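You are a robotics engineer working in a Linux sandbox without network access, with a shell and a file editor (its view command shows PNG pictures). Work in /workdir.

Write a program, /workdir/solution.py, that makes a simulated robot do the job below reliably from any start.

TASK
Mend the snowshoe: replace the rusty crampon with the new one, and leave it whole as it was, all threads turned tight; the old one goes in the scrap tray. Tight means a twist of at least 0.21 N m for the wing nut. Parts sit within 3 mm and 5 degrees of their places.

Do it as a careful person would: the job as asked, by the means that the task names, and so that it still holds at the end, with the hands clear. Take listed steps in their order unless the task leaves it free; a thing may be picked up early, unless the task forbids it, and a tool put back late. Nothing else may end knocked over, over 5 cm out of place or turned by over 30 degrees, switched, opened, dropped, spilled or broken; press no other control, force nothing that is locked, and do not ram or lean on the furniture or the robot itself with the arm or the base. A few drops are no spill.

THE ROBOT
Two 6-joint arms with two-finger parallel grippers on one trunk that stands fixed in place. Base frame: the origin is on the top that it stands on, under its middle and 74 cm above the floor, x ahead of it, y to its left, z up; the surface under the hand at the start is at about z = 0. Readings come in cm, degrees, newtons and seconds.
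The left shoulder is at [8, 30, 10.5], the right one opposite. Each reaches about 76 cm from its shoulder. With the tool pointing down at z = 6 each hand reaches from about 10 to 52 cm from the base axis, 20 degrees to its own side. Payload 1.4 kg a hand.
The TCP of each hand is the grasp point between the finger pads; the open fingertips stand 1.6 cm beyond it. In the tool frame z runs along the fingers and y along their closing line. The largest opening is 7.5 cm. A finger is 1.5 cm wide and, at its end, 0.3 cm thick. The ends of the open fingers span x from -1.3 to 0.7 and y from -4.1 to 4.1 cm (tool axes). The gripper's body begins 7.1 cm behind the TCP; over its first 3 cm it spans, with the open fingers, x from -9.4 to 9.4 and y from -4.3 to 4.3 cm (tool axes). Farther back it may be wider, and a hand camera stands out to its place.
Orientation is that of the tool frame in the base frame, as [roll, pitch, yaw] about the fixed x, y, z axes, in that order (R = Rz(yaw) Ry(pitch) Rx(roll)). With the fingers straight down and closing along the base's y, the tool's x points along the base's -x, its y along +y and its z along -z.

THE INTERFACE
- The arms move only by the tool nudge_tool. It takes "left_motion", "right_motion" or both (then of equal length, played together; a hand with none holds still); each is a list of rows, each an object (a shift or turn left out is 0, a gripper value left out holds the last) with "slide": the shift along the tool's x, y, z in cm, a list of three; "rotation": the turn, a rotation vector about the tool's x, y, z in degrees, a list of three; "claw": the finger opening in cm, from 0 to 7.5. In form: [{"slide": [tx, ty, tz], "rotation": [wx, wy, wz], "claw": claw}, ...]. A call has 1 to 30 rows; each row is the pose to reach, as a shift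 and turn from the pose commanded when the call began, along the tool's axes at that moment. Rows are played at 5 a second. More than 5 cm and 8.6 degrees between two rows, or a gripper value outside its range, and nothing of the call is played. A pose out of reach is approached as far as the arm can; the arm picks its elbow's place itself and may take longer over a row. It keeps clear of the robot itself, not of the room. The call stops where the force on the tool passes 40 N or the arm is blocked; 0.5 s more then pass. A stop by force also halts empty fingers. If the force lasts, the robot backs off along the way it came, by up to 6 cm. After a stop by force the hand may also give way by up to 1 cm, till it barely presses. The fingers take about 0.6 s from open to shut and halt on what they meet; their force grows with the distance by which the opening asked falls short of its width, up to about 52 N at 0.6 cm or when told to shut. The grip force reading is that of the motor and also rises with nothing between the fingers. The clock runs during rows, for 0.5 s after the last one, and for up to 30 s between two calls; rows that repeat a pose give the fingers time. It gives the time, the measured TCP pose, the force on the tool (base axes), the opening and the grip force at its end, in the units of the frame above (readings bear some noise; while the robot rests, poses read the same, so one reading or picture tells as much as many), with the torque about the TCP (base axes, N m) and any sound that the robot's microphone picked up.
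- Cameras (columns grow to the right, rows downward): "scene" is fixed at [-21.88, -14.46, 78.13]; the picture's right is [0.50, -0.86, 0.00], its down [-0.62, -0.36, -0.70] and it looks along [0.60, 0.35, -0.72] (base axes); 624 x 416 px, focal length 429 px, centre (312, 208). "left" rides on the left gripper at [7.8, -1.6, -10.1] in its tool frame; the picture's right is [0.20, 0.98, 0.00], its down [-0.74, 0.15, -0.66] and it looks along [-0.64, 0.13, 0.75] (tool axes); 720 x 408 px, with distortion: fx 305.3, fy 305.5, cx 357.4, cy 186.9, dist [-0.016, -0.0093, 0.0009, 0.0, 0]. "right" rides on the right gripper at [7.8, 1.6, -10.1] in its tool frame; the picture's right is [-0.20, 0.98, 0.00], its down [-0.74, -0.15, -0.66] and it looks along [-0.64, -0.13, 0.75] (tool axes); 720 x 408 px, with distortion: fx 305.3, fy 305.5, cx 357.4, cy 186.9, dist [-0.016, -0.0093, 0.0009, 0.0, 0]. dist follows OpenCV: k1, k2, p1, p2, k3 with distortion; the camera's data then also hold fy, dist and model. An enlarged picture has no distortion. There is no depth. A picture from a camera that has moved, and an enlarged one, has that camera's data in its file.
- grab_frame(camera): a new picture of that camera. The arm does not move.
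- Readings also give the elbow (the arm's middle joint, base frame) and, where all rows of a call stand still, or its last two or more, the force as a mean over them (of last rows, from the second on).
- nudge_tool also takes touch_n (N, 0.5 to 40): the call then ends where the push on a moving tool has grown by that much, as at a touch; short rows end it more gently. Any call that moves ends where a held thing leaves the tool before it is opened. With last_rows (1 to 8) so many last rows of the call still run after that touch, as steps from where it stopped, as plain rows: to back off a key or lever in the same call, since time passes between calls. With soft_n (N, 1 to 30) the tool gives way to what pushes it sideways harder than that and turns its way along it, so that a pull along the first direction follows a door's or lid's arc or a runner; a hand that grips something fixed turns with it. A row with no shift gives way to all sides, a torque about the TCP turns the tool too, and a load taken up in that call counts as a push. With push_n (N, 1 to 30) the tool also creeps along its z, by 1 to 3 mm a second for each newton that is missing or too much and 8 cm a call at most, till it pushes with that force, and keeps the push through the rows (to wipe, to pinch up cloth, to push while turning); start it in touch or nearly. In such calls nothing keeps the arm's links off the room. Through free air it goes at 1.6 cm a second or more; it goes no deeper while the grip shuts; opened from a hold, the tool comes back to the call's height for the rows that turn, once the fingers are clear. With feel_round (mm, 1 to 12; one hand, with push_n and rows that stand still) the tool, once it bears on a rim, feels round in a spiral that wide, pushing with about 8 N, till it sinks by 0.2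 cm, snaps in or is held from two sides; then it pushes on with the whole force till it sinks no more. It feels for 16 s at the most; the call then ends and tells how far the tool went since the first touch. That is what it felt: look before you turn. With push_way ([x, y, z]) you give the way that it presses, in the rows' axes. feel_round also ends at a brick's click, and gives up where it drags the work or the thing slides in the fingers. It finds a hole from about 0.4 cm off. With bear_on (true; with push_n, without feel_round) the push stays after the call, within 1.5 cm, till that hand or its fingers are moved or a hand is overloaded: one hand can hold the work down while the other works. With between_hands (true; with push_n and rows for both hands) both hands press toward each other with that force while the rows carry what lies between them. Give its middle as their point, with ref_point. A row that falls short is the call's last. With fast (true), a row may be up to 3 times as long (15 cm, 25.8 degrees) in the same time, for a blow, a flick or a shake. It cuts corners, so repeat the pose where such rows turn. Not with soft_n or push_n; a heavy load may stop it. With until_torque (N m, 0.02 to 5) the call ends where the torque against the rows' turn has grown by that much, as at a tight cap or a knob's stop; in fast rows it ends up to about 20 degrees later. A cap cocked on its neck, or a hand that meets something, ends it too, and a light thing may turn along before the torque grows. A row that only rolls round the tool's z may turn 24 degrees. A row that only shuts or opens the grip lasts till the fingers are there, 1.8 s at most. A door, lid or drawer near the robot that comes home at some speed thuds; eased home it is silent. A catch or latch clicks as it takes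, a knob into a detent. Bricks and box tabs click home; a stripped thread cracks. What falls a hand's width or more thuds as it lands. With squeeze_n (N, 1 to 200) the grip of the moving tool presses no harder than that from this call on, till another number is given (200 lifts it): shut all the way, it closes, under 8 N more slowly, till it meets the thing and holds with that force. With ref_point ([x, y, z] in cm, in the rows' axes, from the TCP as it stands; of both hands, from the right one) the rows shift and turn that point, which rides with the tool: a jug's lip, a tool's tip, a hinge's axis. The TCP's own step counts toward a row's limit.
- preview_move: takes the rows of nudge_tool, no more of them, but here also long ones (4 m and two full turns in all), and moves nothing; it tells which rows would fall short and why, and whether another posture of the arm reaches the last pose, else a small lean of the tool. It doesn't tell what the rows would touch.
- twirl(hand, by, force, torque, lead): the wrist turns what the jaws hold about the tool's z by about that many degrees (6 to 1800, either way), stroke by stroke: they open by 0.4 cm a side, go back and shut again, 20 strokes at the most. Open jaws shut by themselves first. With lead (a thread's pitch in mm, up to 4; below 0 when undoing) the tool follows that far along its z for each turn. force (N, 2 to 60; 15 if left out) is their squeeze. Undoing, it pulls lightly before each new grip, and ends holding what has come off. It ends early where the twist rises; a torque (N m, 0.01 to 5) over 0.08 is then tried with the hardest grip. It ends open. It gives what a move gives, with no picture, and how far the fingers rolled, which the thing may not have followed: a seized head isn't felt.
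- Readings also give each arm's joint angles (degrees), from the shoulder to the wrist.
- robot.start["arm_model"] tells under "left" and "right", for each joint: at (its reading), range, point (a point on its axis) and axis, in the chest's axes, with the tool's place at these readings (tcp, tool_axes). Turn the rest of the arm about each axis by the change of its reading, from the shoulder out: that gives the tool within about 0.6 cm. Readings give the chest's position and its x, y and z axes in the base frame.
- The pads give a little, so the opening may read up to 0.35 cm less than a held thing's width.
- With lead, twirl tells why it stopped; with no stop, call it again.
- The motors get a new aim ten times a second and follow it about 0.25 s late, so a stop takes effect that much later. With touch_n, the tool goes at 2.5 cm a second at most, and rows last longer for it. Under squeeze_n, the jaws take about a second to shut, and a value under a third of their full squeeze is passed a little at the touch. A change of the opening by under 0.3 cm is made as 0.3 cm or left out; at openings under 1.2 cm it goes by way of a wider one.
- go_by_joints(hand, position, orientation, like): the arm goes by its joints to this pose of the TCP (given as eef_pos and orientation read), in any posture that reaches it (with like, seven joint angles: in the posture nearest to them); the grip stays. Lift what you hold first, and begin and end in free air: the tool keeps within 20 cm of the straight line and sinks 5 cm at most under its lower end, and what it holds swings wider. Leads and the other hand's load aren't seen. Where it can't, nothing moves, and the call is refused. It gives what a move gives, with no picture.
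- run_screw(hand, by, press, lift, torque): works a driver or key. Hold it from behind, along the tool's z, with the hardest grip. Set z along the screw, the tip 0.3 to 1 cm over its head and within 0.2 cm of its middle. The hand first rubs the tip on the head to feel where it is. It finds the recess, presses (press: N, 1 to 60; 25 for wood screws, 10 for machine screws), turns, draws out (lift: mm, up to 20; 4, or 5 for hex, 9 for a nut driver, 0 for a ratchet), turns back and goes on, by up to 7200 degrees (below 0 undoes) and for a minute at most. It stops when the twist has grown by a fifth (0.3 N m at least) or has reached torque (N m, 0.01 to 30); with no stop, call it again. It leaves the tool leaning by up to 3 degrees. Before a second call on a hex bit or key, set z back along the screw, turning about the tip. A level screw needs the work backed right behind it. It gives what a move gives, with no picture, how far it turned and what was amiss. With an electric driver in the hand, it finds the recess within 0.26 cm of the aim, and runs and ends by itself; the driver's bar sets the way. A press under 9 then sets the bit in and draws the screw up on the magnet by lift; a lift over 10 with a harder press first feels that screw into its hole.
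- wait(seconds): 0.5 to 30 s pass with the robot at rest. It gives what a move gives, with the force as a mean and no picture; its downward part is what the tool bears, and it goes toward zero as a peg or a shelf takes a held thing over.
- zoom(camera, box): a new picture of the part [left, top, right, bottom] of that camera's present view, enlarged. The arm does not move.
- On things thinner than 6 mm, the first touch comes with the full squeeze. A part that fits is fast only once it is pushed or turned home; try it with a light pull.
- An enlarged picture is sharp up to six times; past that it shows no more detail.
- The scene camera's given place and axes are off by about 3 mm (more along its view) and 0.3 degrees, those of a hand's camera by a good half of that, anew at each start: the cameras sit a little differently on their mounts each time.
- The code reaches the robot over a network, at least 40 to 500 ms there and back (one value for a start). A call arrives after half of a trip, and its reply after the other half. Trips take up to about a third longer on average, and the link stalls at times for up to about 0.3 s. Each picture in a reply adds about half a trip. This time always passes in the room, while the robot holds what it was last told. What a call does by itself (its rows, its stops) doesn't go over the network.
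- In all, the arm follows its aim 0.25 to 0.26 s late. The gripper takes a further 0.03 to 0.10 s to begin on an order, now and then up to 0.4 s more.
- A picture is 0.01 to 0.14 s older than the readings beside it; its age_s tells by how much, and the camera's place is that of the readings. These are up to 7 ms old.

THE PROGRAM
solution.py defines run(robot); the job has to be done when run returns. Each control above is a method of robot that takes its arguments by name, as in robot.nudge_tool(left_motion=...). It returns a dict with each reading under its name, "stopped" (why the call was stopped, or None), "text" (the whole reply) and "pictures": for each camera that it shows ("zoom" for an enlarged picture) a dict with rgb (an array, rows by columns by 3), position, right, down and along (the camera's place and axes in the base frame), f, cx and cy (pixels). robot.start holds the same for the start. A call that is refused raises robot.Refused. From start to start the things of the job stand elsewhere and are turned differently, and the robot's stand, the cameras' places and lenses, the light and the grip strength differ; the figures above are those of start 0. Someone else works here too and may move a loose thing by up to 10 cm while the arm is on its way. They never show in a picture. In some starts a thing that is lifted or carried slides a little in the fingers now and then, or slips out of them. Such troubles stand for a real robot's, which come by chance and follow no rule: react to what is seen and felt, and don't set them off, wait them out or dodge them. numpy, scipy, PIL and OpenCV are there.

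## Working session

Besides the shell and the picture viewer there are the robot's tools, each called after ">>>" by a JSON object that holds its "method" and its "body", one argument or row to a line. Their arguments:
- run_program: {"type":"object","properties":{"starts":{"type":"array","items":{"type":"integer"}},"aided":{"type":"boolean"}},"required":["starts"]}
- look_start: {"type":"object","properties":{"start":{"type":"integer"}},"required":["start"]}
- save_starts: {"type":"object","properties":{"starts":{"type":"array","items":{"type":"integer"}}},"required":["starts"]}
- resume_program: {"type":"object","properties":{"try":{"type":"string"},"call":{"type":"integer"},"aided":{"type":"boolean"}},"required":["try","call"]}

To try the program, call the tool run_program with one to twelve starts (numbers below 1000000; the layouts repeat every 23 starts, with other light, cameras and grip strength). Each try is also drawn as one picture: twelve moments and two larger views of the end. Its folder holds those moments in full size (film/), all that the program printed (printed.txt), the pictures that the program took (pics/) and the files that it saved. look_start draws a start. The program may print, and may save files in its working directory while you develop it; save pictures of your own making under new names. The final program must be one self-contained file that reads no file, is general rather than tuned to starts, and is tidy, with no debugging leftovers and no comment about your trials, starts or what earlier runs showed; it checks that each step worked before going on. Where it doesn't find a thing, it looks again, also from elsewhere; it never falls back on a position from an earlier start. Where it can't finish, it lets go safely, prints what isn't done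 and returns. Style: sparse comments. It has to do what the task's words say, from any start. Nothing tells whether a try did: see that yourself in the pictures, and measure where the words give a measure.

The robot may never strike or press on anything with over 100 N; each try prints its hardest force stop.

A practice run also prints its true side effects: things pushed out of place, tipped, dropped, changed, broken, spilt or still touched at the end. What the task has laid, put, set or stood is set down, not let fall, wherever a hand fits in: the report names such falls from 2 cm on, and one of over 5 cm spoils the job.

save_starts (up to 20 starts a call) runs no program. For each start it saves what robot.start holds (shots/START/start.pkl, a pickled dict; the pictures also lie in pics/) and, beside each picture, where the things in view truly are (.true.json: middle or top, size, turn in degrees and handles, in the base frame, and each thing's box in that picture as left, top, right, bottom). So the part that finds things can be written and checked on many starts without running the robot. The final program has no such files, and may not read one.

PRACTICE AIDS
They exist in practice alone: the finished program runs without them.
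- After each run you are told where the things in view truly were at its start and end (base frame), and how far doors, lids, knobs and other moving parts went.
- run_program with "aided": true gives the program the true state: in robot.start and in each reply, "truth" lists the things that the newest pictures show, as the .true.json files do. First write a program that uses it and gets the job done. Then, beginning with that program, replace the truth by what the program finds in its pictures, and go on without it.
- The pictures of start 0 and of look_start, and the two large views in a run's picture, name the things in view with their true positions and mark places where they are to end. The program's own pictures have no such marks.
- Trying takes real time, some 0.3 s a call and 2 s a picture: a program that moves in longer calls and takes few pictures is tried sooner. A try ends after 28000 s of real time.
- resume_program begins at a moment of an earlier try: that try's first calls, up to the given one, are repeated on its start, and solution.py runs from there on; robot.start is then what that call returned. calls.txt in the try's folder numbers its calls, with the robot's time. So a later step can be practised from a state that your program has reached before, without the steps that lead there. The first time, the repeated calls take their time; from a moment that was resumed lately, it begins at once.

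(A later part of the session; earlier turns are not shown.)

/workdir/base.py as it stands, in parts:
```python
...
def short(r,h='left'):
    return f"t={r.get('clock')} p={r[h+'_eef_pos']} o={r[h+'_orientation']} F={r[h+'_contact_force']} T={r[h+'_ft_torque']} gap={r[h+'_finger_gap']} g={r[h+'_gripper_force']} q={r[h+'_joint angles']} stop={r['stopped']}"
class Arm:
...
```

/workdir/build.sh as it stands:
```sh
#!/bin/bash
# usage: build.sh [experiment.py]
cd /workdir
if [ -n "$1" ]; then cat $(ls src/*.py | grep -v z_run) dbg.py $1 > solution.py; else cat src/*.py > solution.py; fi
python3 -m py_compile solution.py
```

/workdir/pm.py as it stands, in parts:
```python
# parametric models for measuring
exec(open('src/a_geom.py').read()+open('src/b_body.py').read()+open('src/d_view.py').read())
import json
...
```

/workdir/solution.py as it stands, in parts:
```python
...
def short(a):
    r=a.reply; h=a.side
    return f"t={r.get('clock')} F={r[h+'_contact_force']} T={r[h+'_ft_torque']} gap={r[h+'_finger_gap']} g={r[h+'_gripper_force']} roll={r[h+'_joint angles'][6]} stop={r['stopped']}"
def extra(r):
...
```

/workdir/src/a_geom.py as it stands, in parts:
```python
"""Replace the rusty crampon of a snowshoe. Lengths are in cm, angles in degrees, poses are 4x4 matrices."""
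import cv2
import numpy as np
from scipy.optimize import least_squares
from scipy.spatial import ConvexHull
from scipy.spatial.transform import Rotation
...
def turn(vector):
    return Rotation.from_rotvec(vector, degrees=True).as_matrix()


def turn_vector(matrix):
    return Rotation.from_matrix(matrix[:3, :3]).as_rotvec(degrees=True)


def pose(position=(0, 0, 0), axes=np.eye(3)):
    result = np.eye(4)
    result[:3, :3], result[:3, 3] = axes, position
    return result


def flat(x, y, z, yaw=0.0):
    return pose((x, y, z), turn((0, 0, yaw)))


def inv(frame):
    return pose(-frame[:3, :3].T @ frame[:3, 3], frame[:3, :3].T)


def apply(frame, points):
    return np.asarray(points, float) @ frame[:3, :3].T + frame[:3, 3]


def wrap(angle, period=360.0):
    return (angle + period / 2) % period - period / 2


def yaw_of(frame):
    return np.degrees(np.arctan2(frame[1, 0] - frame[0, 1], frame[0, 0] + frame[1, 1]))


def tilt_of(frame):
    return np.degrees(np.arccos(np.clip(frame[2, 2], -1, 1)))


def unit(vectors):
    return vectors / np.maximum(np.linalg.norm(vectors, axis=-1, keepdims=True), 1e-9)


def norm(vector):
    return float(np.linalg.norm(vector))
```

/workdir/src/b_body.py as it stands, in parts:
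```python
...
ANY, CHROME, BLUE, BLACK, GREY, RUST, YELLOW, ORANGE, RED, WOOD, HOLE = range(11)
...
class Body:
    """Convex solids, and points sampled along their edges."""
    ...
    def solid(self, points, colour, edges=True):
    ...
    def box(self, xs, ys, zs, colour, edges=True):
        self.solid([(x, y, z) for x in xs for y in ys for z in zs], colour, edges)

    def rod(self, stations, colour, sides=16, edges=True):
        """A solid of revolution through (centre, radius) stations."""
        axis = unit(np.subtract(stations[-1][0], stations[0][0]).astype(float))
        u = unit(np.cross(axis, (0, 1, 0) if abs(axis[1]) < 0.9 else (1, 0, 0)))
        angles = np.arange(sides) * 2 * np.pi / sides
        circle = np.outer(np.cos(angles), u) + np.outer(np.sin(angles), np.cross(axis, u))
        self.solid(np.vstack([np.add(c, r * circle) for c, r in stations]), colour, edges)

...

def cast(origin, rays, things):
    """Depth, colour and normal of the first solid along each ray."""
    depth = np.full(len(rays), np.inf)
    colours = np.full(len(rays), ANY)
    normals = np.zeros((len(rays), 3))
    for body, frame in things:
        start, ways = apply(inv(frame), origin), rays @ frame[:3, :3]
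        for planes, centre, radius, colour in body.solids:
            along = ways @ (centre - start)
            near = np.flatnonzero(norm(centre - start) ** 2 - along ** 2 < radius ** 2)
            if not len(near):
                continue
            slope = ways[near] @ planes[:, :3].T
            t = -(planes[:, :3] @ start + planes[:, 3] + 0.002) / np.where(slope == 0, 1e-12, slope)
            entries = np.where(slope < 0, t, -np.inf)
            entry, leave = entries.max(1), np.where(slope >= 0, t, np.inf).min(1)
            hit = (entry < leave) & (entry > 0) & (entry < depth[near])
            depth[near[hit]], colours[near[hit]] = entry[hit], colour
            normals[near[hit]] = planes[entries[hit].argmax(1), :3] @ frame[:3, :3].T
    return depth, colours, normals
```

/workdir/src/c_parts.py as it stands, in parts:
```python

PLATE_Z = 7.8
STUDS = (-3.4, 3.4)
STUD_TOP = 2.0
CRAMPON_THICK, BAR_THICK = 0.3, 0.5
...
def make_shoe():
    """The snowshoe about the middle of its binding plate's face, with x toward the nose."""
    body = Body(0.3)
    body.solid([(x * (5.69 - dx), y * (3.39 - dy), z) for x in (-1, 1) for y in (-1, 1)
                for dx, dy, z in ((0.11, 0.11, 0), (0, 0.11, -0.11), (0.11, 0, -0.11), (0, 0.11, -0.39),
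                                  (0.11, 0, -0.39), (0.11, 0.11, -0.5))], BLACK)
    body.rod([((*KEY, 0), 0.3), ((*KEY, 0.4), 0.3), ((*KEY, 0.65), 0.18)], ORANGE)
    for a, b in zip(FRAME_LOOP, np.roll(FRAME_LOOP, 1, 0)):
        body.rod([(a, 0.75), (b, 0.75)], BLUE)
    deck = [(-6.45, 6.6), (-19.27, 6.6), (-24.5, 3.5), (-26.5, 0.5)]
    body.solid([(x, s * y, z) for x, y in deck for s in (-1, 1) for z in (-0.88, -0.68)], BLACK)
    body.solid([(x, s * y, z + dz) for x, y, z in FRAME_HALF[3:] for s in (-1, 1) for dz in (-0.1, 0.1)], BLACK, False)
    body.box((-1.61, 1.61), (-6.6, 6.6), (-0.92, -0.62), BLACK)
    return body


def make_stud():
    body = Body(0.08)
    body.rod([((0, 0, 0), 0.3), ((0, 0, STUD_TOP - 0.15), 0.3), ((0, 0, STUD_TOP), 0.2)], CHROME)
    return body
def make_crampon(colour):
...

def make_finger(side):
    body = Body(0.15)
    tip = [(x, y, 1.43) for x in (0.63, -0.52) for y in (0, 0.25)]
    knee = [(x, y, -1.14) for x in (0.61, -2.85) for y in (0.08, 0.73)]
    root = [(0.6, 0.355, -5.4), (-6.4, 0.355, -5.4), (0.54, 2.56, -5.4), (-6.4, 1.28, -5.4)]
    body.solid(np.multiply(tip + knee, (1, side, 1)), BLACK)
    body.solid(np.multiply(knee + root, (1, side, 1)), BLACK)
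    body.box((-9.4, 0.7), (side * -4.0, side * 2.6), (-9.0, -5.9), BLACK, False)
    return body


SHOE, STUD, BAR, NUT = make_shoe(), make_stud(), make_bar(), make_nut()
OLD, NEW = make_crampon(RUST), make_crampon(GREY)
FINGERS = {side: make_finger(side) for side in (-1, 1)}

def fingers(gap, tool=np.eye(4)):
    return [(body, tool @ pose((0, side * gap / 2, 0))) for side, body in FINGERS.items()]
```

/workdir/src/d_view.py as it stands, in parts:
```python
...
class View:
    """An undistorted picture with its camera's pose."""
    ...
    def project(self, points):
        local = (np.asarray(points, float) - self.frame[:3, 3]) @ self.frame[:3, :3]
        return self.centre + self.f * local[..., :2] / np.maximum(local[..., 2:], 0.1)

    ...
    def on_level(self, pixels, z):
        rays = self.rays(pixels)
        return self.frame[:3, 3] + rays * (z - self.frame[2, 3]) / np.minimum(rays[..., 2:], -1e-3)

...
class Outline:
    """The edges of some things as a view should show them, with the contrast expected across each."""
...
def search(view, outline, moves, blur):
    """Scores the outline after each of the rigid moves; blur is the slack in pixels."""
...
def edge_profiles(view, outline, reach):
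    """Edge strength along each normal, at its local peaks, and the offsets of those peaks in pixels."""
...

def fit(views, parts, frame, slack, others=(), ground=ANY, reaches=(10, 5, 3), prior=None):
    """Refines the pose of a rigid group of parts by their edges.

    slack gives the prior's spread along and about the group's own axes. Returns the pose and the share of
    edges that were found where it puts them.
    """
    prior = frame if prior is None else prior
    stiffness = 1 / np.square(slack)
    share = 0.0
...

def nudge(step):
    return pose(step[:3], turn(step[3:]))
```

View /workdir/runs/013_start22/film/11_227s.png

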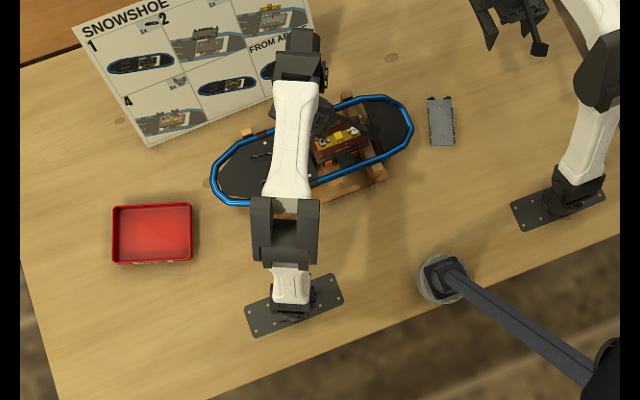

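```bash
cd /workdir; cp -r src src_old1; python3 - <<'E'
s=open('src/a_geom.py').read()
s=s.replace("import cv2\nimport numpy as np\nfrom scipy.optimize import least_squares\n","from collections import namedtuple\n\nimport cv2\nimport numpy as np\n")
s+='''

def nudge(step):
    return pose(step[:3], turn(step[3:]))


def levelled(frame, z):
    return flat(frame[0, 3], frame[1, 3], z, yaw_of(frame))


def difference(a, b):
    return np.r_[a[:3, 3] - b[:3, 3], turn_vector(a[:3, :3] @ b[:3, :3].T)]


def distance(a, b):
    return norm(a[:3, 3] - b[:3, 3])


def shifted(frame, change):
    """The pose moved along (and turned about) the base's axes."""
    change = np.r_[change, np.zeros(6 - len(change))]
    return pose(frame[:3, 3] + change[:3], turn(change[3:]) @ frame[:3, :3])


def raised(frame, height):
    return shifted(frame, (0, 0, height))


def line(a, b, step=2.0, angle=7.5):
    change = difference(b, a)
    count = int(max(1, np.ceil(norm(change[:3]) / step), np.ceil(norm(change[3:]) / angle)))
    return [shifted(a, change * k / count) for k in range(1, count + 1)]


def grid(*axes):
    return np.stack(np.meshgrid(*axes, indexing='ij'), -1).reshape(-1, len(axes))


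def span(half, step):
    return np.arange(-round(half / step), round(half / step) + 1) * step
'''
open('src/a_geom.py','w').write(s)

s=open('src/d_view.py').read()
s=s[:s.index('def fit(views')]+'''Fit = namedtuple('Fit', 'frame share spread')


def fit(view, parts, frame, slack, others=(), ground=ANY, reaches=(10, 5, 3)):
    """Refines the pose of a rigid group of parts by their edges.

    slack gives the prior's spread along and about the group's own axes. Returns the pose, the share of edges
    that were found where it puts them, and the pose's covariance.
    """
    prior, stiffness = frame, np.diag(1 / np.square(slack))
    for reach in reaches:
        outline = Outline(view, [(body, frame @ place) for body, place in parts], others, ground)
        counted = outline.weights * ~outline.alike
        if counted.sum() < 8:
            return Fit(prior, 0.0, np.linalg.inv(stiffness))
        local = apply(inv(frame), outline.points)
        slopes = np.transpose([((view.project(apply(frame @ nudge(step * 0.01), local)) - outline.pixels)
                                * outline.normals).sum(1) / 0.01 for step in np.eye(6)])
        peaks, offsets = edge_profiles(view, outline, reach)
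        away = inv(prior) @ frame
        away = np.r_[away[:3, 3], turn_vector(away)]
        step = np.zeros(6)
        for width in np.geomspace(reach * 0.6, max(0.8, reach * 0.2), 8):
            miss = offsets - (slopes @ step)[:, None]
            pull = peaks ** 2 * np.exp(-0.5 * (miss / width) ** 2)
            pull /= pull.sum(1, keepdims=True) + 0.03
            weights = 0.25 * outline.weights * pull.sum(1)
            target = (pull * offsets).sum(1) / np.maximum(pull.sum(1), 1e-9)
            spread = np.linalg.inv(slopes.T @ (slopes * weights[:, None]) + stiffness)
            step = spread @ (slopes.T @ (weights * target) - stiffness @ away)
        frame = frame @ nudge(step)
    found = (peaks * (np.abs(offsets - (slopes @ step)[:, None]) < 1.5)).max(1) > 0.25
    return Fit(frame, float(counted @ found / counted.sum()), spread)


def catch(view, parts, frame, steps, blur, others=(), ground=ANY):
    """The best of some steps (along and about the group's own axes) from a rough pose."""
    outline = Outline(view, [(body, frame @ place) for body, place in parts], others, ground)
    if len(outline.points) < 8:
        return frame
    moved = np.tile(np.eye(4), (len(steps), 1, 1))
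    moved[:, :3, :3], moved[:, :3, 3] = turn(steps[:, 3:]), steps[:, :3]
    return frame @ moved[search(view, outline, frame @ moved @ inv(frame), blur).argmax()]
'''
open('src/d_view.py','w').write(s)

s=open('src/c_parts.py').read()
s=s.replace("PLATE_Z = 7.8\n","PLATE_Z, DECK_Z, TRAY_FLOOR = 7.8, -0.68, 0.4\n").replace("for z in (-0.88, -0.68)","for z in (DECK_Z - 0.2, DECK_Z)")
s=s.replace('''    body.box((-1.61, 1.61), (-6.6, 6.6), (-0.92, -0.62), BLACK)
''','''    body.box((-1.61, 1.61), (-6.6, 6.6), (-0.92, -0.62), BLACK)
    for s in (-1, 1):
        for x in (-8.05, -14.15):
            body.rod([((x - 1.15, s * 6.6, -0.81), 0.85), ((x + 1.15, s * 6.6, -0.81), 0.85)], BLACK, edges=False)
        body.solid([(x, s * y + dy, z) for x, y in ((-12.1, 1.95), (-18.0, 2.9)) for dy in (-0.12, 0.12)
                    for z in (DECK_Z, DECK_Z + 1.0)], BLACK, False)
''')
s=s.replace('''def make_finger''','''def make_tray():
    body = Body(0.5)
    body.box((-8, 8), (-6, 6), (0, TRAY_FLOOR), RED)
    for s in (-1, 1):
        body.box((-8, 8), (s * 5.7, s * 6), (0, 3.2), RED)
        body.box((s * 7.7, s * 8), (-6, 6), (0, 3.2), RED)
    return body


def make_leaflet():
    body = Body(1.0)
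    body.solid([(x, y, z) for x in (-21, 21) for y, z in ((-9.65, 0), (3.8, 26.5), (9.65, 0))], GREY)
    return body


def make_block(xs, ys, zs):
    body = Body(1.0)
    body.box(xs, ys, zs, ANY, False)
    return body


def make_finger''')
s=s.replace("OLD, NEW = make_crampon(RUST), make_crampon(GREY)\n","OLD, NEW, TRAY, LEAFLET = make_crampon(RUST), make_crampon(GREY), make_tray(), make_leaflet()\nCRADLE = make_block((-28, 8), (-9.7, 9.7), (-PLATE_Z, 0))\nMAST = make_block((-30, 6.5), (-5.5, 5.5), (0, 60))\n")
open('src/c_parts.py','w').write(s)

s=open('src/b_body.py').read()
s=s.replace('''def cast(''','''def clearance(balls, things):
    """The least room between any of the balls (x, y, z, radius) and the things, for each set of balls."""
    room = np.full(balls.shape[:-1], np.inf)
    for body, frame in things:
        local = apply(inv(frame), balls[..., :3])
        for planes, *_ in body.solids:
            room = np.minimum(room, (local @ planes[:, :3].T + planes[:, 3]).max(-1) - balls[..., 3])
    return room.min(-1)


def cast(''')
open('src/b_body.py','w').write(s)
E
cat > src/e_arm.py <<'E'


# ---------------------------------------------------------------- arms

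JOINTS = [0, 1, 3, 4, 5, 6]
JOINT_MARGINS = np.array([5, 5, 12, 1.5, 5, 6])
FINGERTIP = 1.43
CLOSE_BOX = [130, 0, 590, 260]
WIDE_BOX = [40, 0, 680, 362]
# Spread of the unseen errors: joint zeros, finger place, base shift and yaw, shoulder and elbow sag.
ERROR_SPREAD = np.array([2.0] * 6 + [0.15] * 3 + [0.7, 0.7, 0.3, 0.7] + [1.0] * 2)
ERROR_DRIFT = np.array([0.04, 0.02, 0.02, 0.04, 0.04, 0.06] + [0.002] * 3 + [0.04, 0.04, 0.03, 0.04] + [0.0] * 2)
HAND_BALLS = np.array([(x, s * y, z, r) for s in (-1, 1) for x, y, z, r in (
    (0, 3.7, 0.7, 0.8), (-1.1, 4.0, -1.6, 1.8), (-1, 4.4, -4.5, 2.0), (-4.2, 4.4, -5.2, 2.0), (-4.4, 3.2, -9, 3.6),
    (-7.5, 2, -9, 2.5), (1, 1.5, -11, 2.5), (8, 1, -11, 3.0))])


class Unfinished(Exception):
    """A step could not be done."""


def hand_pose(position, heading):
    """Fingers down, the camera looking toward heading."""
    return pose(position, turn((0, 0, heading)) @ np.diag([-1.0, 1, -1]))


def heading_of(tool):
    return np.degrees(np.arctan2(-tool[1, 0], -tool[0, 0]))


def wobbled(poses, angle, fade=True):
    """The poses leaning round in a cone about their origins, which shakes off the joints' friction."""
    sizes = np.linspace(angle, 0 if fade else angle, len(poses))
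    phases = np.arange(len(poses)) * np.pi / 3
    return [shifted(frame, size * np.array([0, 0, 0, np.cos(phase), np.sin(phase), np.cos(phase + 0.8)]))
            for frame, size, phase in zip(poses, sizes, phases)]


class Arm:
    """One arm, moved in true coordinates through a running estimate of its motors' errors."""

    def __init__(self, robot, side):
        self.robot, self.side, self.reply = robot, side, robot.start
        model = robot.start['arm_model'][side]
        chest = np.array(robot.start['chest position'], float)
        self.zero = np.array(model['at'])[JOINTS]
        self.limits = np.array(model['range'])[JOINTS]
        self.axes = unit(np.array(model['axis'])[JOINTS])
        self.points = np.array(model['point'])[JOINTS] + chest
        self.rest = pose(model['tcp'] + chest, Rotation.from_matrix(np.transpose(model['tool_axes'])).as_matrix())
        self.error, self.spread = np.zeros(len(ERROR_SPREAD)), np.diag(ERROR_SPREAD ** 2)
        self.command = self.read
        view = View(robot.start['pictures'][side])
        self.given_mount = view.frame = inv(self.read) @ view.frame
        offset = fit(view, fingers(self.gap), pose(), [0.2] * 3 + [0.1] * 3, reaches=(10, 6, 3, 3)).frame
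        self.mount = inv(offset) @ self.given_mount

    @property
    def read(self):
        angles = self.reply[self.side + '_orientation']
        return pose(self.reply[self.side + '_eef_pos'], Rotation.from_euler('xyz', angles, degrees=True).as_matrix())

    @property
    def joints(self):
        return np.array(self.reply[self.side + '_joint angles'])[JOINTS]

    @property
    def gap(self):
        return self.reply[self.side + '_finger_gap']

    @property
    def tool(self):
        return shifted(self.read, self.error_terms(self.joints) @ self.error)

    @property
    def goal(self):
        return shifted(self.command, self.error_terms(self.joints) @ self.error)

    def bearing(self, frame):
        x, y = frame[:2, 3] - self.points[0, :2]
        return np.degrees(np.arctan2(y, x))

    def chain(self, joints):
        """The tool's pose, its slopes by each joint, and a point on each joint's axis."""
        frame, axes, points = np.eye(4), [], []
        for axis, point, axes_turn in zip(self.axes, self.points, turn(self.axes * (joints - self.zero)[:, None])):
            axes.append(frame[:3, :3] @ axis)
            points.append(apply(frame, point))
            frame = frame @ pose(point - axes_turn @ point, axes_turn)
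        frame, axes, points = frame @ self.rest, np.array(axes), np.array(points)
        return frame, np.vstack([np.radians(np.cross(axes, frame[:3, 3] - points)).T, axes.T]), points

    def solve(self, target, joints=None):
        """Joint angles that reach the pose, or None."""
        if joints is None:
            joints = np.array([-self.bearing(target), 25, 73, 82, 90, wrap(heading_of(target) - self.bearing(target))])
        for _ in range(15):
            frame, slopes, _ = self.chain(joints)
            miss = difference(target, frame)
            if np.abs(miss).max() < 0.03:
                return joints
            step = np.linalg.solve(slopes.T @ slopes + 1e-4 * np.eye(6), slopes.T @ miss)
            joints = joints + step * min(1, 30 / np.abs(step).max())
        return None

    def posture(self, target):
        """Joint angles well within their ranges that truly reach the pose, or None."""
        joints = self.solve(target)
        if joints is not None:
            joints = self.solve(shifted(target, -self.error_terms(joints) @ self.error), joints)
        if joints is not None and np.all(np.abs(joints - self.limits.mean(1))
                                         < np.ptp(self.limits, axis=1) / 2 - JOINT_MARGINS):
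            return joints
        return None

    def leaned(self, target, most=40):
        """The pose with the fingertips leaning outward just enough to be reached, or None."""
        axis = turn((0, 0, self.bearing(target)))[:, 1]
        for lean in (0, 2, 5, 9, 14, 20, 26, 33, 40):
            trial = shifted(target, (0, 0, 0, *-lean * axis))
            if lean <= most and self.posture(trial) is not None:
                return trial
        return None

    def balls(self, joints, extra=np.zeros((0, 4))):
        """Balls that cover the arm, its hand and what else is given in the tool's frame."""
        frame, _, points = self.chain(joints)
        links = np.vstack([np.linspace(a, b, 5) for a, b in zip(points[1:4], points[[2, 3, 5]])])
        hand = np.vstack([HAND_BALLS, extra])
        return np.vstack([np.c_[links, np.full(len(links), 4.5)], np.c_[apply(frame, hand[:, :3]), hand[:, 3]]])

    def error_terms(self, joints):
        frame, slopes, points = self.chain(joints)
        terms = np.zeros((6, len(ERROR_SPREAD)))
        terms[:, :6], terms[:3, 6:9], terms[:3, 9:12] = slopes, frame[:3, :3], np.eye(3)
        terms[:, 12] = *np.radians(np.cross((0, 0, 1), frame[:3, 3] - (30, 12, 0))), 0, 0, 1
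        terms[:, 13:] = slopes[:, 1:3] * np.linalg.norm((points[4] - points[1:3])[:, :2], axis=1) / 30
        return terms

    def learn(self, view, known, seen):
        """Takes in that a thing seen at one pose is known to stand at another, and corrects the view."""
        terms = self.error_terms(self.joints)
        tool = known @ inv(seen.frame) @ view.tool
        lever = np.kron(np.eye(2), known[:3, :3])
        lever[:3, 3:] = np.radians(np.cross(known[:3, :3].T, tool[:3, 3] - known[:3, 3])).T
        noise = lever @ seen.spread @ lever.T + np.diag(np.repeat([0.02, 0.06], 3) ** 2)
        self.spread += np.diag(ERROR_DRIFT ** 2)
        gain = self.spread @ terms.T @ np.linalg.inv(terms @ self.spread @ terms.T + noise)
        self.error += gain @ (difference(tool, view.read) - terms @ self.error)
        self.spread -= gain @ terms @ self.spread
        view.tool, view.frame = tool, tool @ self.mount

    def look(self, box=CLOSE_BOX):
        view = View(self.robot.zoom(camera=self.side, box=box)['pictures']['zoom'])
        view.read = view.frame @ inv(self.given_mount)
        view.tool = shifted(view.read, self.error_terms(self.joints) @ self.error)
        view.frame = view.tool @ self.mount
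        return view

    def send(self, commands, claws=None, **options):
        """Plays poses as the motors read them. Returns why it stopped early."""
        last, steps = self.command, []
        for command, claw in zip(commands, claws if isinstance(claws, list) else [claws] * len(commands)):
            steps += [(part, claw) for part in line(last, command, 4.8, 24 if options.get('fast') else 8.4)]
            last = command
        for first in range(0, len(steps), 30):
            rows = []
            for command, claw in steps[first:first + 30]:
                step = inv(self.command) @ command
                rows.append({'slide': step[:3, 3].tolist(), 'rotation': turn_vector(step).tolist()})
                if claw is not None:
                    rows[-1]['claw'] = float(claw)
            self.reply = self.robot.nudge_tool(**{self.side + '_motion': rows}, **options)
            lag = difference(self.read, command)
            stopped = self.reply['stopped'] or ('fell short' if norm(lag[:3]) > 2.5 or norm(lag[3:]) > 12 else None)
            unsure = stopped or 'push_n' in options or 'out of reach' in self.reply['text']
            self.command = self.read if unsure else command
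            if stopped:
                return stopped
        return None

    def play(self, poses, claws=None, **options):
        """Runs through true poses, with one opening or one for each pose."""
        joints, commands = self.joints, []
        for target in poses:
            solved = self.solve(target, joints)
            joints = joints if solved is None else solved
            commands.append(shifted(target, -self.error_terms(joints) @ self.error))
        return self.send(commands, claws, **options)

    def go(self, target, claw=None, step=2.0, **options):
        return self.play(line(self.goal, target, step), claw, **options)

    def settle(self, target, claw=None, within=0.1):
        for _ in range(3):
            stopped = self.play(line(self.goal, target) + wobbled([target] * 19, 2.0), claw)
            self.command = self.read
            if stopped or distance(self.tool, target) < within:
                break
        return stopped

    def grip(self, claw, **options):
        return self.send([self.command], claw, **options)

    def route(self, goal, obstacles, extra):
        """The joint path to a posture that keeps best clear of the obstacles, and the least room on it."""
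        def rate(*stops):
            legs = [np.linspace(a, b, int(np.ceil(np.abs((b - a) / (4, 4, 5, 6, 6, 16)).max())) + 1)[1:]
                    for a, b in zip(stops, stops[1:])]
            path = np.vstack([stops[0], *legs])
            room = obstacles(np.array([self.balls(joints, extra) for joints in path]))
            wanted = np.minimum(np.minimum(room[0] + 0.5 * np.arange(len(path)),
                                           room[-1] + 0.5 * np.arange(len(path))[::-1]), 3.0)
            return np.sum(np.maximum(wanted - room, 0) ** 2), path, (room - np.minimum(wanted, 0)).min()

        start = self.joints
        best = rate(start, goal)
        draws = np.random.default_rng(0)
        for attempt in range(150):
            if best[0] < 0.5 + 0.02 * attempt:
                break
            bends = [start + (goal - start) * share for share in draws.uniform(0, 0.5, 2) + (0, 0.5)]
            change = draws.normal(0, 1, 6) * (8, 12, 10, 0, 0, 0) * (1 + attempt / 60) + (0, -10, -5, 0, 0, 0)
            change[3] = -change[1] - change[2]
            low, high = self.limits.T + np.outer((1, -1), JOINT_MARGINS)
            trial = rate(start, *np.clip(bends + change, low, high), goal)
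            if trial[0] + 0.02 * len(trial[1]) < best[0] + 0.02 * len(best[1]):
                best = trial
        return best[1:]
E
cat > src/g_job.py <<'E'


# ---------------------------------------------------------------- the job

NUT_SEAT = CRAMPON_THICK + BAR_THICK
NUT_PITCH = 0.1
NUT_FREE = 1.36
KNOB_TOP = 2.55
CARRY_Z = 3.1
SWING = 110


class Lost(Unfinished):
    """A part is not where it was thought to be."""


class Part:
    """A loose part. place is its pose in the room, or in the tool's frame while an arm holds it."""

    def __init__(self, name, body, width, opening, grip_z, headings, size, place=None):
        self.name, self.body, self.width, self.opening = name, body, width, opening
        self.grip_z, self.headings, self.size = grip_z, headings, size
        self.place, self.arm = place, None

    def hand(self, heading, place=None):
        return (self.place if place is None else place) @ hand_pose((0, 0, self.grip_z), heading)

    def balls(self):
        """Balls that cover the part."""
        radius = min(self.size[1:]) / 2 + 0.2
        points = grid(*[np.linspace(radius - half, half - radius, int(half / radius) + 1) if half > radius else [0]
                        for half in np.divide(self.size[:2], 2)], [radius - 0.2])
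        return np.c_[apply(self.place, points), np.full(len(points), radius)]


def crampon(name, body, place=None):
    return Part(name, body, 5.4, 7.0, 0.33 + FINGERTIP, (0, 180), (10.8, 5.4, 2.1), place)


class Job:
    def __init__(self, robot):
        self.robot = robot
        self.left, self.right = Arm(robot, 'left'), Arm(robot, 'right')
        self.shoe = self.tray = None
        self.leaflets, self.parts, self.seated = [], [], []

    def on_shoe(self, x, y, z, yaw=0.0):
        return self.shoe @ flat(x, y, z, yaw)

    def height(self, frame):
        return frame[2, 3] - PLATE_Z

    def held(self, arm):
        return next((part for part in self.parts if part.arm is arm), None)

    # -------- seeing

    def shoe_parts(self):
        return [(SHOE, pose())] + [(STUD, pose((x, 0, 0))) for x in STUDS]

    def scenery(self, arm, view, without=(), shoe=True):
        """What may hide a thing from a hand's camera."""
        things = fingers(arm.gap, view.tool)
        things += [(body, self.shoe @ place) for body, place in self.shoe_parts() if shoe]
        return things + [(part.body, view.tool @ part.place if part.arm else part.place) for part in self.parts
                         if part.place is not None and part.arm in (None, arm) and part not in without]

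    def register(self, arm, rough=False):
        """Takes a picture and sets the arm's estimate right by the snowshoe in it."""
        view = arm.look()
        parts = self.shoe_parts() + [(part.body, inv(self.shoe) @ part.place) for part in self.seated]
        others = self.scenery(arm, view, self.seated, shoe=False)
        slack = [1, 1, 1, 5, 5, 5]
        seen = None if rough else fit(view, parts, self.shoe, slack, others, reaches=(12, 6, 3))
        if rough or seen.share < 0.7:
            pivot = pose(view.on_level(view.size / 2, PLATE_Z), view.frame[:3, :3])
            steps = grid(span(2.4, 0.15), span(2.4, 0.15), [0], [0], [0], span(3, 3))
            about = [(body, inv(pivot) @ self.shoe @ place) for body, place in parts]
            guess = catch(view, about, pivot, steps, 5, others) @ inv(pivot) @ self.shoe
            seen = fit(view, parts, guess, slack, others, reaches=(18, 12, 8, 5, 3))
        view.registered = seen.share > 0.65
        if view.registered:
            arm.learn(view, self.shoe, seen)
        return view

    def see_standing(self, arm, view, part, reach=0.3, angle=12):
        """Refines the pose of a part that stands level. Returns the share of its edges that were found."""
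        others = self.scenery(arm, view, [part])
        steps = grid(span(reach, 0.1), span(reach, 0.1), [0], [0], [0], span(angle, 4))
        guess = catch(view, [(part.body, pose())], part.place, steps, 2.5, others)
        seen = fit(view, [(part.body, pose())], guess, [0.3, 0.3, 0.03, 0.3, 0.3, 8], others, reaches=(6, 4, 3))
        if seen.share > 0.6:
            part.place = levelled(seen.frame, part.place[2, 3])
        return seen.share

    def see_on_table(self, arm, part):
        """Refines the pose of a part on the table, and the arm's estimate by that it lies level."""
        view = arm.look(WIDE_BOX if self.height(arm.tool) > -3 else CLOSE_BOX)
        others, alone = self.scenery(arm, view, [part]), [(part.body, pose())]
        steps = grid(span(2.0, 0.2), span(2.0, 0.2), [0], [0], [0], span(9, 3))
        guess = catch(view, alone, part.place, steps, 3.5, others, WOOD)
        seen = fit(view, alone, guess, [1, 1, 0.7, 3, 3, 8], others, WOOD, (12, 8, 5, 3))
        if seen.share < 0.65:
            raise Lost(f'the {part.name} is not where it was')
        z, from_tool = part.place[2, 3], inv(view.tool) @ seen.frame
        free = np.diag([30.0, 30, 0, 0, 0, 30]) ** 2
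        arm.learn(view, levelled(seen.frame, z), seen._replace(spread=seen.spread + free))
        part.place = levelled(arm.tool @ from_tool, z)

    def see_on_stud(self, view, nut, x, low=-0.15, high=0.15):
        """Measures how high a nut sits on its stud and how it is turned."""
        others, alone = self.scenery(self.left, view, [nut]), [(NUT, pose())]
        place = view.tool @ nut.place if nut.arm else nut.place
        guess = self.on_shoe(x, 0, self.height(place), yaw_of(inv(self.shoe) @ place))
        steps = grid([0], [0], np.arange(low, high + 0.01, 0.05), [0], [0], span(24, 3))
        guess = catch(view, alone, guess, steps, 2, others)
        return fit(view, alone, guess, [0.03, 0.03, 0.3, 0.5, 0.5, 10], others, reaches=(6, 4, 3))

    def see_in_hand(self, arm, view, part):
        """Refines how a part sits in the fingers."""
        others, about = self.scenery(arm, view, [part]), [(part.body, part.place)]
        seen = fit(view, about, view.tool, [0.1, 0.05, 0.06, 0.7, 2, 1], others, reaches=(6, 4, 3))
        if seen.share < 0.7:
            steps = grid(span(0.6, 0.1), [0], span(0.6, 0.1), [0], span(15, 3), [0])
            guess = catch(view, about, view.tool, steps, 2.5, others)
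            wider = fit(view, about, guess, [0.3, 0.05, 0.3, 1, 5, 2], others, reaches=(8, 5, 3, 3))
            seen = max(seen, wider, key=lambda found: found.share)
        if seen.share > 0.5:
            part.place = inv(view.tool) @ seen.frame @ part.place
        return seen.share

    # -------- moving

    def obstacles(self, arm):
        things = [(SHOE, self.shoe), (CRADLE, self.shoe), (MAST, pose())]
        things += [(STUD, self.on_shoe(x, 0, 0)) for x in STUDS] + [(LEAFLET, place) for place in self.leaflets]
        things += [(TRAY, self.tray)] * (self.tray is not None)
        things += [(part.body, part.place) for part in self.parts if part.place is not None and not part.arm]
        other = self.right if arm is self.left else self.left
        others = other.balls(other.joints)

        def room(balls):
            apart = np.linalg.norm(balls[..., None, :3] - others[:, :3], axis=-1) - balls[..., None, 3] - others[:, 3]
            above = (balls[..., 2] - balls[..., 3]).min(-1) + 1
            return np.min([clearance(balls, things), apart.min((-2, -1)), above], axis=0)
        return room

    def travel(self, arm, target, claw=None):
        """Goes through free air to a pose, leaning as much as the reach needs."""
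        target, part = arm.leaned(target), self.held(arm)
        if target is None:
            raise Unfinished(f'a place is out of the {arm.side} arm\'s reach')
        path, room = arm.route(arm.posture(target), self.obstacles(arm), part.balls() if part else np.zeros((0, 4)))
        if room < -1:
            raise Unfinished(f'the {arm.side} arm has no clear way')
        bias = difference(arm.read, arm.chain(arm.joints)[0])
        commands = [shifted(arm.chain(joints)[0], bias) for joints in path[1:]] or [arm.command]
        stopped = arm.send(commands, claw, fast=True)
        self.check_hold(arm)
        if stopped:
            raise Unfinished(f'the {arm.side} arm was stopped on its way: {stopped}')

    def check_hold(self, arm):
        part = self.held(arm)
        if part and arm.gap < part.width - 0.7:
            part.place, part.arm = arm.tool @ part.place, None
            raise Lost(f'the {part.name} left the fingers')

    def shut(self, arm, part):
        arm.grip(0, squeeze_n=30)
        for _ in range(2):
            if arm.reply[arm.side + '_gripper_force'] < 15:
                arm.grip(0)
        if abs(arm.gap - part.width + 0.1) > 0.3:
            arm.grip(part.opening)
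            raise Lost(f'the fingers missed the {part.name}')
        held = inv(arm.tool) @ part.place
        held[1, 3] = 0
        part.place, part.arm = held, arm
        if part in self.seated:
            self.seated.remove(part)

    def release(self, arm, part, place=None):
        part.place, part.arm = arm.tool @ part.place if place is None else place, None
        arm.grip(part.width + 0.9)

    def lift(self, arm, rise, claw=None, wobble=0.0):
        top = raised(arm.goal, rise)
        poses = line(arm.goal, arm.leaned(top, 14) if arm.leaned(top, 14) is not None else top, 0.25 if wobble else 1)
        arm.play(wobbled(poses, wobble), claw)
        self.check_hold(arm)

    def take_from_shoe(self, part, heading):
        """Grips a part that lies on the snowshoe and lifts it clear."""
        arm = self.left
        rise = part.size[2] + FINGERTIP + 0.6 - part.grip_z
        hover = max(rise, PLATE_Z + KNOB_TOP + FINGERTIP + 0.4 - part.hand(heading)[2, 3])
        self.travel(arm, raised(part.hand(heading), hover + 0.5), part.opening)
        for height in (hover, rise):
            arm.settle(raised(part.hand(heading), height), within=0.2)
            if self.see_standing(arm, self.register(arm), part) < 0.6:
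                raise Lost(f'the {part.name} is not where it was')
        arm.play(wobbled(line(arm.goal, part.hand(heading), 0.25) + [part.hand(heading)] * 6, 1.5))
        self.shut(arm, part)
        self.see_in_hand(arm, self.register(arm), part)
        self.lift(arm, CARRY_Z - self.height(arm.tool @ part.place), wobble=1.0)

    def line_up(self, part, target, within):
        """Brings a held part to a pose over the snowshoe, by sight."""
        arm = self.left
        for attempt in range(4):
            arm.settle(target @ inv(part.place), within=max(within, 0.07))
            self.check_hold(arm)
            view = self.register(arm)
            self.see_in_hand(arm, view, part)
            miss = difference(view.tool @ part.place, target)
            if norm(miss[:2]) + np.radians(abs(miss[5])) * part.size[0] / 3 < within and norm(miss[3:5]) < 1.5:
                break

    def carry_over(self, part, target):
        self.travel(self.left, levelled(target, PLATE_Z + CARRY_Z + 0.2) @ inv(part.place))

    def park(self, part, spot):
        """Sets a held part down on the deck."""
        arm = self.left
        self.carry_over(part, spot)
        self.line_up(part, raised(spot, 1.6), 0.3)
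        down = spot @ inv(part.place)
        arm.play(wobbled(line(arm.goal, raised(down, -0.1), 0.25) + [raised(down, -0.1)] * 4, 1.0))
        self.check_hold(arm)
        self.release(arm, part, levelled(arm.tool @ part.place, spot[2, 3]))
        self.lift(arm, KNOB_TOP + FINGERTIP + 0.8 - self.height(arm.tool))
        if self.see_standing(arm, self.register(arm), part) < 0.6:
            raise Lost(f'the {part.name} does not stand where it was put')

    def thread_on(self, part, seat):
        """Lowers a held part over the studs down to its seat, and lets go."""
        arm = self.left
        above = levelled(seat, PLATE_Z + STUD_TOP + 0.3)
        self.carry_over(part, seat)
        for attempt in range(6):
            self.line_up(part, above, 0.06)
            entered = raised(above, -0.3 - min(0.7, STUD_TOP - self.height(seat))) @ inv(part.place)
            arm.play(wobbled(line(arm.goal, entered, 0.07) + [entered] * 6, 1.0, fade=False) + [entered])
            self.check_hold(arm)
            view = self.register(arm)
            self.see_in_hand(arm, view, part)
            now = view.tool @ part.place
            if self.height(now) < STUD_TOP - 0.35 and tilt_of(now) < 4:
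                break
            self.lift(arm, 1.2)
        else:
            raise Unfinished(f'the {part.name} does not go over the studs')
        home = raised(seat, -0.12) @ inv(part.place)
        arm.play(wobbled(line(arm.goal, home, 0.12) + [home] * 8, 1.0))
        self.release(arm, part, seat)
        self.lift(arm, max(KNOB_TOP, self.height(seat) + part.size[2]) + FINGERTIP + 0.5 - self.height(arm.tool))

    # -------- wing nuts

    def stroke_start(self, nut, way):
        """The hand's pose on the wings from which it can turn the farthest, and how far that is."""
        ahead = self.left.bearing(nut.place)
        start = (way * (yaw_of(nut.place) + 90 - ahead) + SWING) % 180 - SWING
        return hand_pose(nut.place[:3, 3] + (0, 0, nut.grip_z), ahead + way * start), SWING - 10 - start

    def over_nut(self, nut, x, way):
        """Swings the open fingers round to a nut's wings and measures the nut."""
        arm = self.left
        for attempt in range(3):
            hand, _ = self.stroke_start(nut, way)
            hover = raised(hand, max(KNOB_TOP + FINGERTIP + 0.6 - self.height(hand), 0))
            if distance(arm.tool, hover) > 2.5:
                self.travel(arm, raised(hover, 1.5), 5.0)
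            start = raised(arm.goal, max(hover[2, 3] - arm.goal[2, 3], 0))
            angle = wrap(heading_of(hover) - arm.bearing(hover)) - wrap(heading_of(start) - arm.bearing(hover))
            swing = [shifted(hover, (0, 0, 0, 0, 0, -a)) for a in np.linspace(angle, 0, int(abs(angle) / 20) + 2)]
            arm.play([start] + swing, [nut.opening] + [5.0] * len(swing), fast=True)
            view = self.register(arm)
            seen = self.see_on_stud(view, nut, x, -0.15 - 0.3 * attempt, 0.15 + 0.3 * attempt)
            if seen.share > 0.6:
                nut.place = self.on_shoe(x, 0, self.height(seen.frame), yaw_of(inv(self.shoe) @ seen.frame))
                miss = difference(self.stroke_start(nut, way)[0], view.tool)
                if abs(miss[5]) < 25:
                    return
        raise Lost('a wing nut is not seen on its stud')

    def grip_nut(self, nut, x, way):
        """Takes a nut by its wings. Returns how far the hand can turn it."""
        arm = self.left
        self.over_nut(nut, x, way)
        hand, angle = self.stroke_start(nut, way)
        if norm(difference(arm.tool, hand)[:2]) > 0.25:
            arm.settle(pose((*hand[:2, 3], arm.goal[2, 3]), hand[:3, :3]), within=0.15)
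        arm.play([pose((*hand[:2, 3], arm.goal[2, 3]), hand[:3, :3]), raised(hand, 0.1)], nut.opening)
        self.shut(arm, nut)
        return angle

    def twist(self, nut, x, angle, step, press=0.0, **options):
        arm = self.left
        start = arm.tool
        axis = self.on_shoe(x, 0, 0)
        poses = [axis @ flat(0, 0, a / 360 * NUT_PITCH - press, a) @ inv(axis) @ start
                 for a in np.linspace(0, angle, int(np.ceil(abs(angle) / step)) + 1)[1:]]
        return arm.play(poses, **options)

    def leave_nut(self, nut, x, height):
        place = self.left.tool @ nut.place
        self.release(self.left, nut, self.on_shoe(x, 0, height, yaw_of(inv(self.shoe) @ place)))

    def unscrew(self, nut, x):
        """Turns a nut off its stud and lifts it clear."""
        arm = self.left
        for _ in range(30):
            angle = self.grip_nut(nut, x, 1)
            height = self.height(arm.tool @ nut.place) + angle / 360 * NUT_PITCH
            self.twist(nut, x, angle, 15, fast=True)
            if height > NUT_FREE - 0.07:
                low = arm.goal
                arm.go(raised(low, 0.8), step=0.3)
                seen = self.see_on_stud(self.register(arm), nut, x, -0.4, 0.2)
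                if seen.share > 0.5 and self.height(seen.frame) > NUT_FREE + 0.2:
                    self.lift(arm, CARRY_Z - self.height(seen.frame), wobble=1.0)
                    return
                arm.go(low, step=0.4)
            self.leave_nut(nut, x, min(height, NUT_FREE))
        raise Unfinished('a wing nut does not come off')
E
cat > e10.py <<'E'
def run(robot):
    J=Job(robot); L=J.left; S=J.shoe=true_shoe(robot); watch(J)
    old=crampon('rusty crampon',OLD,S); bar=Part('clamp bar',BAR,1.58,3.4,1.0+FINGERTIP,(0,90,180,270),(9.2,2.1,2.25),J.on_shoe(0,0,.3))
    nuts=[Part('wing nut',NUT,3.0,3.9,2.75,(90,270),(3.0,1.73,2.48),J.on_shoe(x,0,NUT_SEAT)) for x in STUDS]
    J.parts=[old,bar,*nuts]; J.seated=[old,bar]
    J.lift(L,2)
    az=L.bearing(S)
    for h in (0,70,-70):
        J.travel(L,hand_pose(apply(S,(0,0,7)),az+h),5); J.register(L,h==0)
    for nut,x,y in zip(nuts,STUDS,(-2.4,2.4)):
        J.unscrew(nut,x)
        J.park(nut,J.on_shoe(-9.3,y,DECK_Z,90-heading_of(inv(nut.place))))
    J.take_from_shoe(bar,90); J.park(bar,J.on_shoe(-19.5,0,DECK_Z))
    J.take_from_shoe(old,0)
    J.thread_on(old,S); print(J.see_standing(L,J.register(L),old),p6(inv(S)@old.place)); J.seated=[old]
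    J.take_from_shoe(bar,90); J.thread_on(bar,J.on_shoe(0,0,.3)); print(J.see_standing(L,J.register(L),bar),p6(inv(S)@bar.place)); J.seated=[old,bar]
    for nut,x in zip(nuts,STUDS):
        J.take_from_shoe(nut,90 if abs(wrap(yaw_of(nut.place)+90-L.bearing(S)))<90 else 270)
        J.thread_on(nut,J.on_shoe(x,0,NUT_FREE,90-heading_of(inv(nut.place))))
        J.over_nut(nut,x,-1)
E
cat > dbg.py <<'E'


import pickle, time, functools
np.set_printoptions(precision=2,suppress=True,linewidth=190)
LOG=open('log.txt','w',buffering=1)
def log(*a): print(*a,file=LOG)
def short(a):
    r=a.reply; h=a.side
    return f"t={r.get('clock')} F={r[h+'_contact_force']} T={r[h+'_ft_torque']} gap={r[h+'_finger_gap']} g={r[h+'_gripper_force']} roll={r[h+'_joint angles'][6]}"
def extra(r):
    return [l for l in r['text'].split('\n') if not l.startswith(('left_','right_','chest','clock','stops so far'))]
def p6(T): return np.r_[T[:3,3],turn_vector(T)]
def true_shoe(robot):
    o=[t for t in robot.start['truth'] if t['name']=='snowshoe'][0]
    return flat(*o['centre'][:2],7.8,o['yaw'])@pose((5.42,0,0))
CALLS=[0]; DEPTH=[0]; VIEWS=[]
def watch(J):
    def out(*a): log(f'{CALLS[0]:4d}'+' '*DEPTH[0],*a)
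    def rel(T): return T if J.shoe is None else inv(J.shoe)@T
    def wrapm(obj,name,after=None,quiet=False):
        f=getattr(obj,name)
        def g(*a,**k):
            if not quiet: out(name,*[x.name for x in a if isinstance(x,Part)],*[x.side for x in a if isinstance(x,Arm) and x.side=='right'],*[round(x,2) for x in a if isinstance(x,(int,float))])
            DEPTH[0]+=1
            try: r=f(*a,**k)
            except Unfinished as e:
                out('!!',name,repr(e)); raise
            finally: DEPTH[0]-=1
            if after: after(r,*a,**k)
            return r
        setattr(obj,name,g)
    class Counter:
        def __init__(s,r): s.r=r
        def __getattr__(s,n):
            f=getattr(s.r,n)
            if n in('start','Refused'): return f
            def g(**k): CALLS[0]+=1; return f(**k)
            return g
    J.robot=Counter(J.robot)
    for A in (J.left,J.right):
        A.robot=J.robot
        def sent(r,c,*a,A=A,**k):
            T=rel(A.tool); out('.',A.side[0],len(c),'at',T[:3,3],round(heading_of(T)),'lag',difference(A.tool,A.goal),short(A),r or '',extra(A.reply) or '')
        wrapm(A,'send',sent,True)
        def learn(v,known,seen,f=A.learn,A=A):
            d=difference(known@inv(seen.frame)@v.tool,v.tool); f(v,known,seen); out('learn',round(seen.share,2),d,'left',difference(A.tool,v.tool)[:3])
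        A.learn=learn
        def look(*a,f=A.look,A=A,**k):
            v=f(*a,**k); VIEWS.append((CALLS[0],A.side,v)); return v
        A.look=look
        wrapm(A,'route',lambda r,*a:out('route',len(r[0]),round(r[1],1)),True)
    def keep(v,arm):
        pickle.dump(dict(call=CALLS[0],frame=v.frame,tool=v.tool,gap=arm.gap,shoe=J.shoe,parts=[(p.name,p.place,p.arm and p.arm.side) for p in J.parts]),STATES); STATES.flush()
    STATES=open('states.pkl','wb')
    wrapm(J,'register',lambda v,arm,*a,**k:(v.registered or out('!! not registered'),keep(v,arm)),True)
    wrapm(J,'see_standing',lambda r,arm,v,p,*a,**k:out('standing',round(r,2),p6(rel(p.place))),True)
    wrapm(J,'see_on_table',lambda r,arm,p,*a,**k:(out('on table',p6(p.place)),keep(VIEWS[-1][2],arm)),True)
    wrapm(J,'see_on_stud',lambda r,*a,**k:out('on stud',round(r.share,2),p6(rel(r.frame))),True)
    wrapm(J,'see_in_hand',lambda r,arm,v,p,**k:(out('in hand',round(r,2),p6(p.place@p.hand(round(heading_of(inv(p.place))/90)*90,pose())),'->',p6(rel(v.tool@p.place))),keep(v,arm)),True)
    for n in dir(Job):
        if n in 'travel shut release lift take_from_shoe take_from_table line_up park thread_on unscrew screw_on tighten twist scrap relay find recover set_down survey'.split(): wrapm(J,n)
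E
./build.sh e10.py
```

```text
(no output)
```

>>> {"method": "run_program", "body": {
  "starts": [5,22,13],
  "aided": true
}}

```text
start 5: the program crashed; ended at 610 s after 272 calls; force stops 0; side effects: none; picture: runs/014_start5/film.png
truly, at the start (base frame, cm): crampon middle [27.9, -9.1, 1.1], turned -45.0 degrees; clamp bar middle [33.5, 20.0, 9.3], turned -90.0 degrees; wing nut middle [33.5, 23.4, 9.9], turned -90.0 degrees; wing nut middle [33.5, 16.6, 9.9], turned -90.0 degrees; rusty crampon middle [33.5, 20.0, 8.9], turned -90.0 degrees; scrap top [30.1, 62.6, 0.4], turned -106.0 degrees; snowshoe middle [33.5, 25.4, 6.0], turned -90.0 degrees; leaflet middle [58.6, 30.8, 13.3], turned -80.0 degrees; scrap tray middle [30.1, 62.6, 1.6], turned -106.0 degrees
truly, at the end (base frame, cm): crampon middle [27.9, -9.1, 1.1], turned -45.0 degrees; clamp bar middle [33.4, 39.5, 8.4], turned -91.0 degrees; wing nut middle [31.0, 29.3, 8.5], turned -90.0 degrees; wing nut middle [35.7, 29.3, 8.5], turned -90.0 degrees; rusty crampon middle [33.3, 20.0, 8.9], turned -90.0 degrees; scrap top [30.1, 62.6, 0.4], turned -106.0 degrees; snowshoe middle [33.4, 25.3, 6.0], turned -90.0 degrees; scrap tray middle [30.1, 62.6, 1.6], turned -106.0 degrees; leaflet middle [58.6, 30.8, 13.3], turned -80.0 degrees
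0.9562256716064113 [-0.09 -0.03  0.    0.    0.   -0.21]
Traceback (most recent call last):
  File "solution.py", line 1093, in run
    J.take_from_shoe(bar,90); J.thread_on(bar,J.on_shoe(0,0,.3)); print(J.see_standing(L,J.register(L),bar),p6(inv(S)@bar.place)); J.seated=[old,bar]
    ~~~~~~~~~~~~~~~~^^^^^^^^
  File "solution.py", line 1041, in g
    try: r=f(*a,**k)
           ~^^^^^^^^
  File "solution.py", line 891, in take_from_shoe
    raise Lost(f'the {part.name} is not where it was')
<run_path>.Lost: the clamp bar is not where it was

start 22: the program ran to its end; ended at 680 s after 322 calls; force stops 0; side effects: none; picture: runs/014_start22/film.png
truly, at the start (base frame, cm): crampon middle [31.2, -13.9, 1.1], turned -19.0 degrees; clamp bar middle [33.5, 10.0, 9.3], turned -90.0 degrees; wing nut middle [33.5, 13.4, 9.9], turned -90.0 degrees; wing nut middle [33.5, 6.6, 9.9], turned -90.0 degrees; rusty crampon middle [33.5, 10.0, 8.9], turned -90.0 degrees; scrap top [30.2, 51.9, 0.4], turned -108.0 degrees; snowshoe middle [33.5, 15.4, 6.0], turned -90.0 degrees; leaflet middle [59.1, 27.2, 13.3], turned -88.0 degrees; scrap tray middle [30.2, 51.9, 1.6], turned -108.0 degrees
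truly, at the end (base frame, cm): crampon middle [31.2, -13.9, 1.1], turned -19.0 degrees; clamp bar middle [33.7, 12.2, 9.5], turned -90.0 degrees; wing nut middle [33.6, 15.6, 10.6], turned -88.0 degrees; wing nut middle [33.6, 8.8, 10.7], turned -90.0 degrees; rusty crampon middle [33.6, 12.3, 9.1], turned -90.0 degrees; scrap top [30.2, 51.9, 0.4], turned -108.0 degrees; snowshoe middle [33.6, 17.5, 6.1], turned -90.0 degrees; leaflet middle [59.1, 27.2, 13.3], turned -88.0 degrees; scrap tray middle [30.2, 51.9, 1.6], turned -108.0 degrees
0.9326342874486119 [-0.1  -0.03  0.    0.    0.    0.16]
0.9605723966004117 [-0.01  0.05  0.3   0.    0.    0.12]

start 13: the program crashed; ended at 477 s after 254 calls; force stops 0; side effects: none; picture: runs/014_start13/film.png
truly, at the start (base frame, cm): crampon middle [14.9, -0.4, 1.1], turned 72.0 degrees; clamp bar middle [30.7, 18.7, 9.3], turned -135.0 degrees; wing nut middle [33.2, 21.2, 9.9], turned -135.0 degrees; wing nut middle [28.3, 16.3, 9.9], turned -135.0 degrees; rusty crampon middle [30.8, 18.7, 8.9], turned -135.0 degrees; scrap top [59.0, 46.0, 0.4], turned -123.0 degrees; snowshoe middle [34.6, 22.5, 6.0], turned -135.0 degrees; scrap tray middle [59.0, 46.0, 1.6], turned -123.0 degrees; leaflet middle [46.6, -3.2, 13.3], turned -121.0 degrees; long tube middle [71.1, -46.4, 8.3], turned 45.0 degrees; leaflet middle [73.3, -16.7, 13.3], turned 45.0 degrees
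truly, at the end (base frame, cm): crampon middle [14.9, -0.4, 1.1], turned 72.0 degrees; clamp bar middle [44.3, 32.3, 8.4], turned -135.0 degrees; wing nut middle [35.4, 26.9, 8.5], turned -136.0 degrees; wing nut middle [38.7, 23.5, 8.5], turned -135.0 degrees; rusty crampon middle [30.4, 18.6, 8.9], turned -135.0 degrees; snowshoe middle [34.3, 22.4, 6.0], turned -135.0 degrees; scrap tray middle [59.0, 46.0, 1.6], turned -123.0 degrees; leaflet middle [46.6, -3.2, 13.3], turned -121.0 degrees; long tube middle [71.1, -46.4, 8.3], turned 45.0 degrees; leaflet middle [73.3, -16.7, 13.3], turned 45.0 degrees
0.970138174148028 [ 0.09  0.02  0.    0.    0.   -0.04]
Traceback (most recent call last):
  File "solution.py", line 1093, in run
    J.take_from_shoe(bar,90); J.thread_on(bar,J.on_shoe(0,0,.3)); print(J.see_standing(L,J.register(L),bar),p6(inv(S)@bar.place)); J.seated=[old,bar]
    ~~~~~~~~~~~~~~~~^^^^^^^^
  File "solution.py", line 1041, in g
    try: r=f(*a,**k)
           ~^^^^^^^^
  File "solution.py", line 891, in take_from_shoe
    raise Lost(f'the {part.name} is not where it was')
<run_path>.Lost: the clamp bar is not where it was
```

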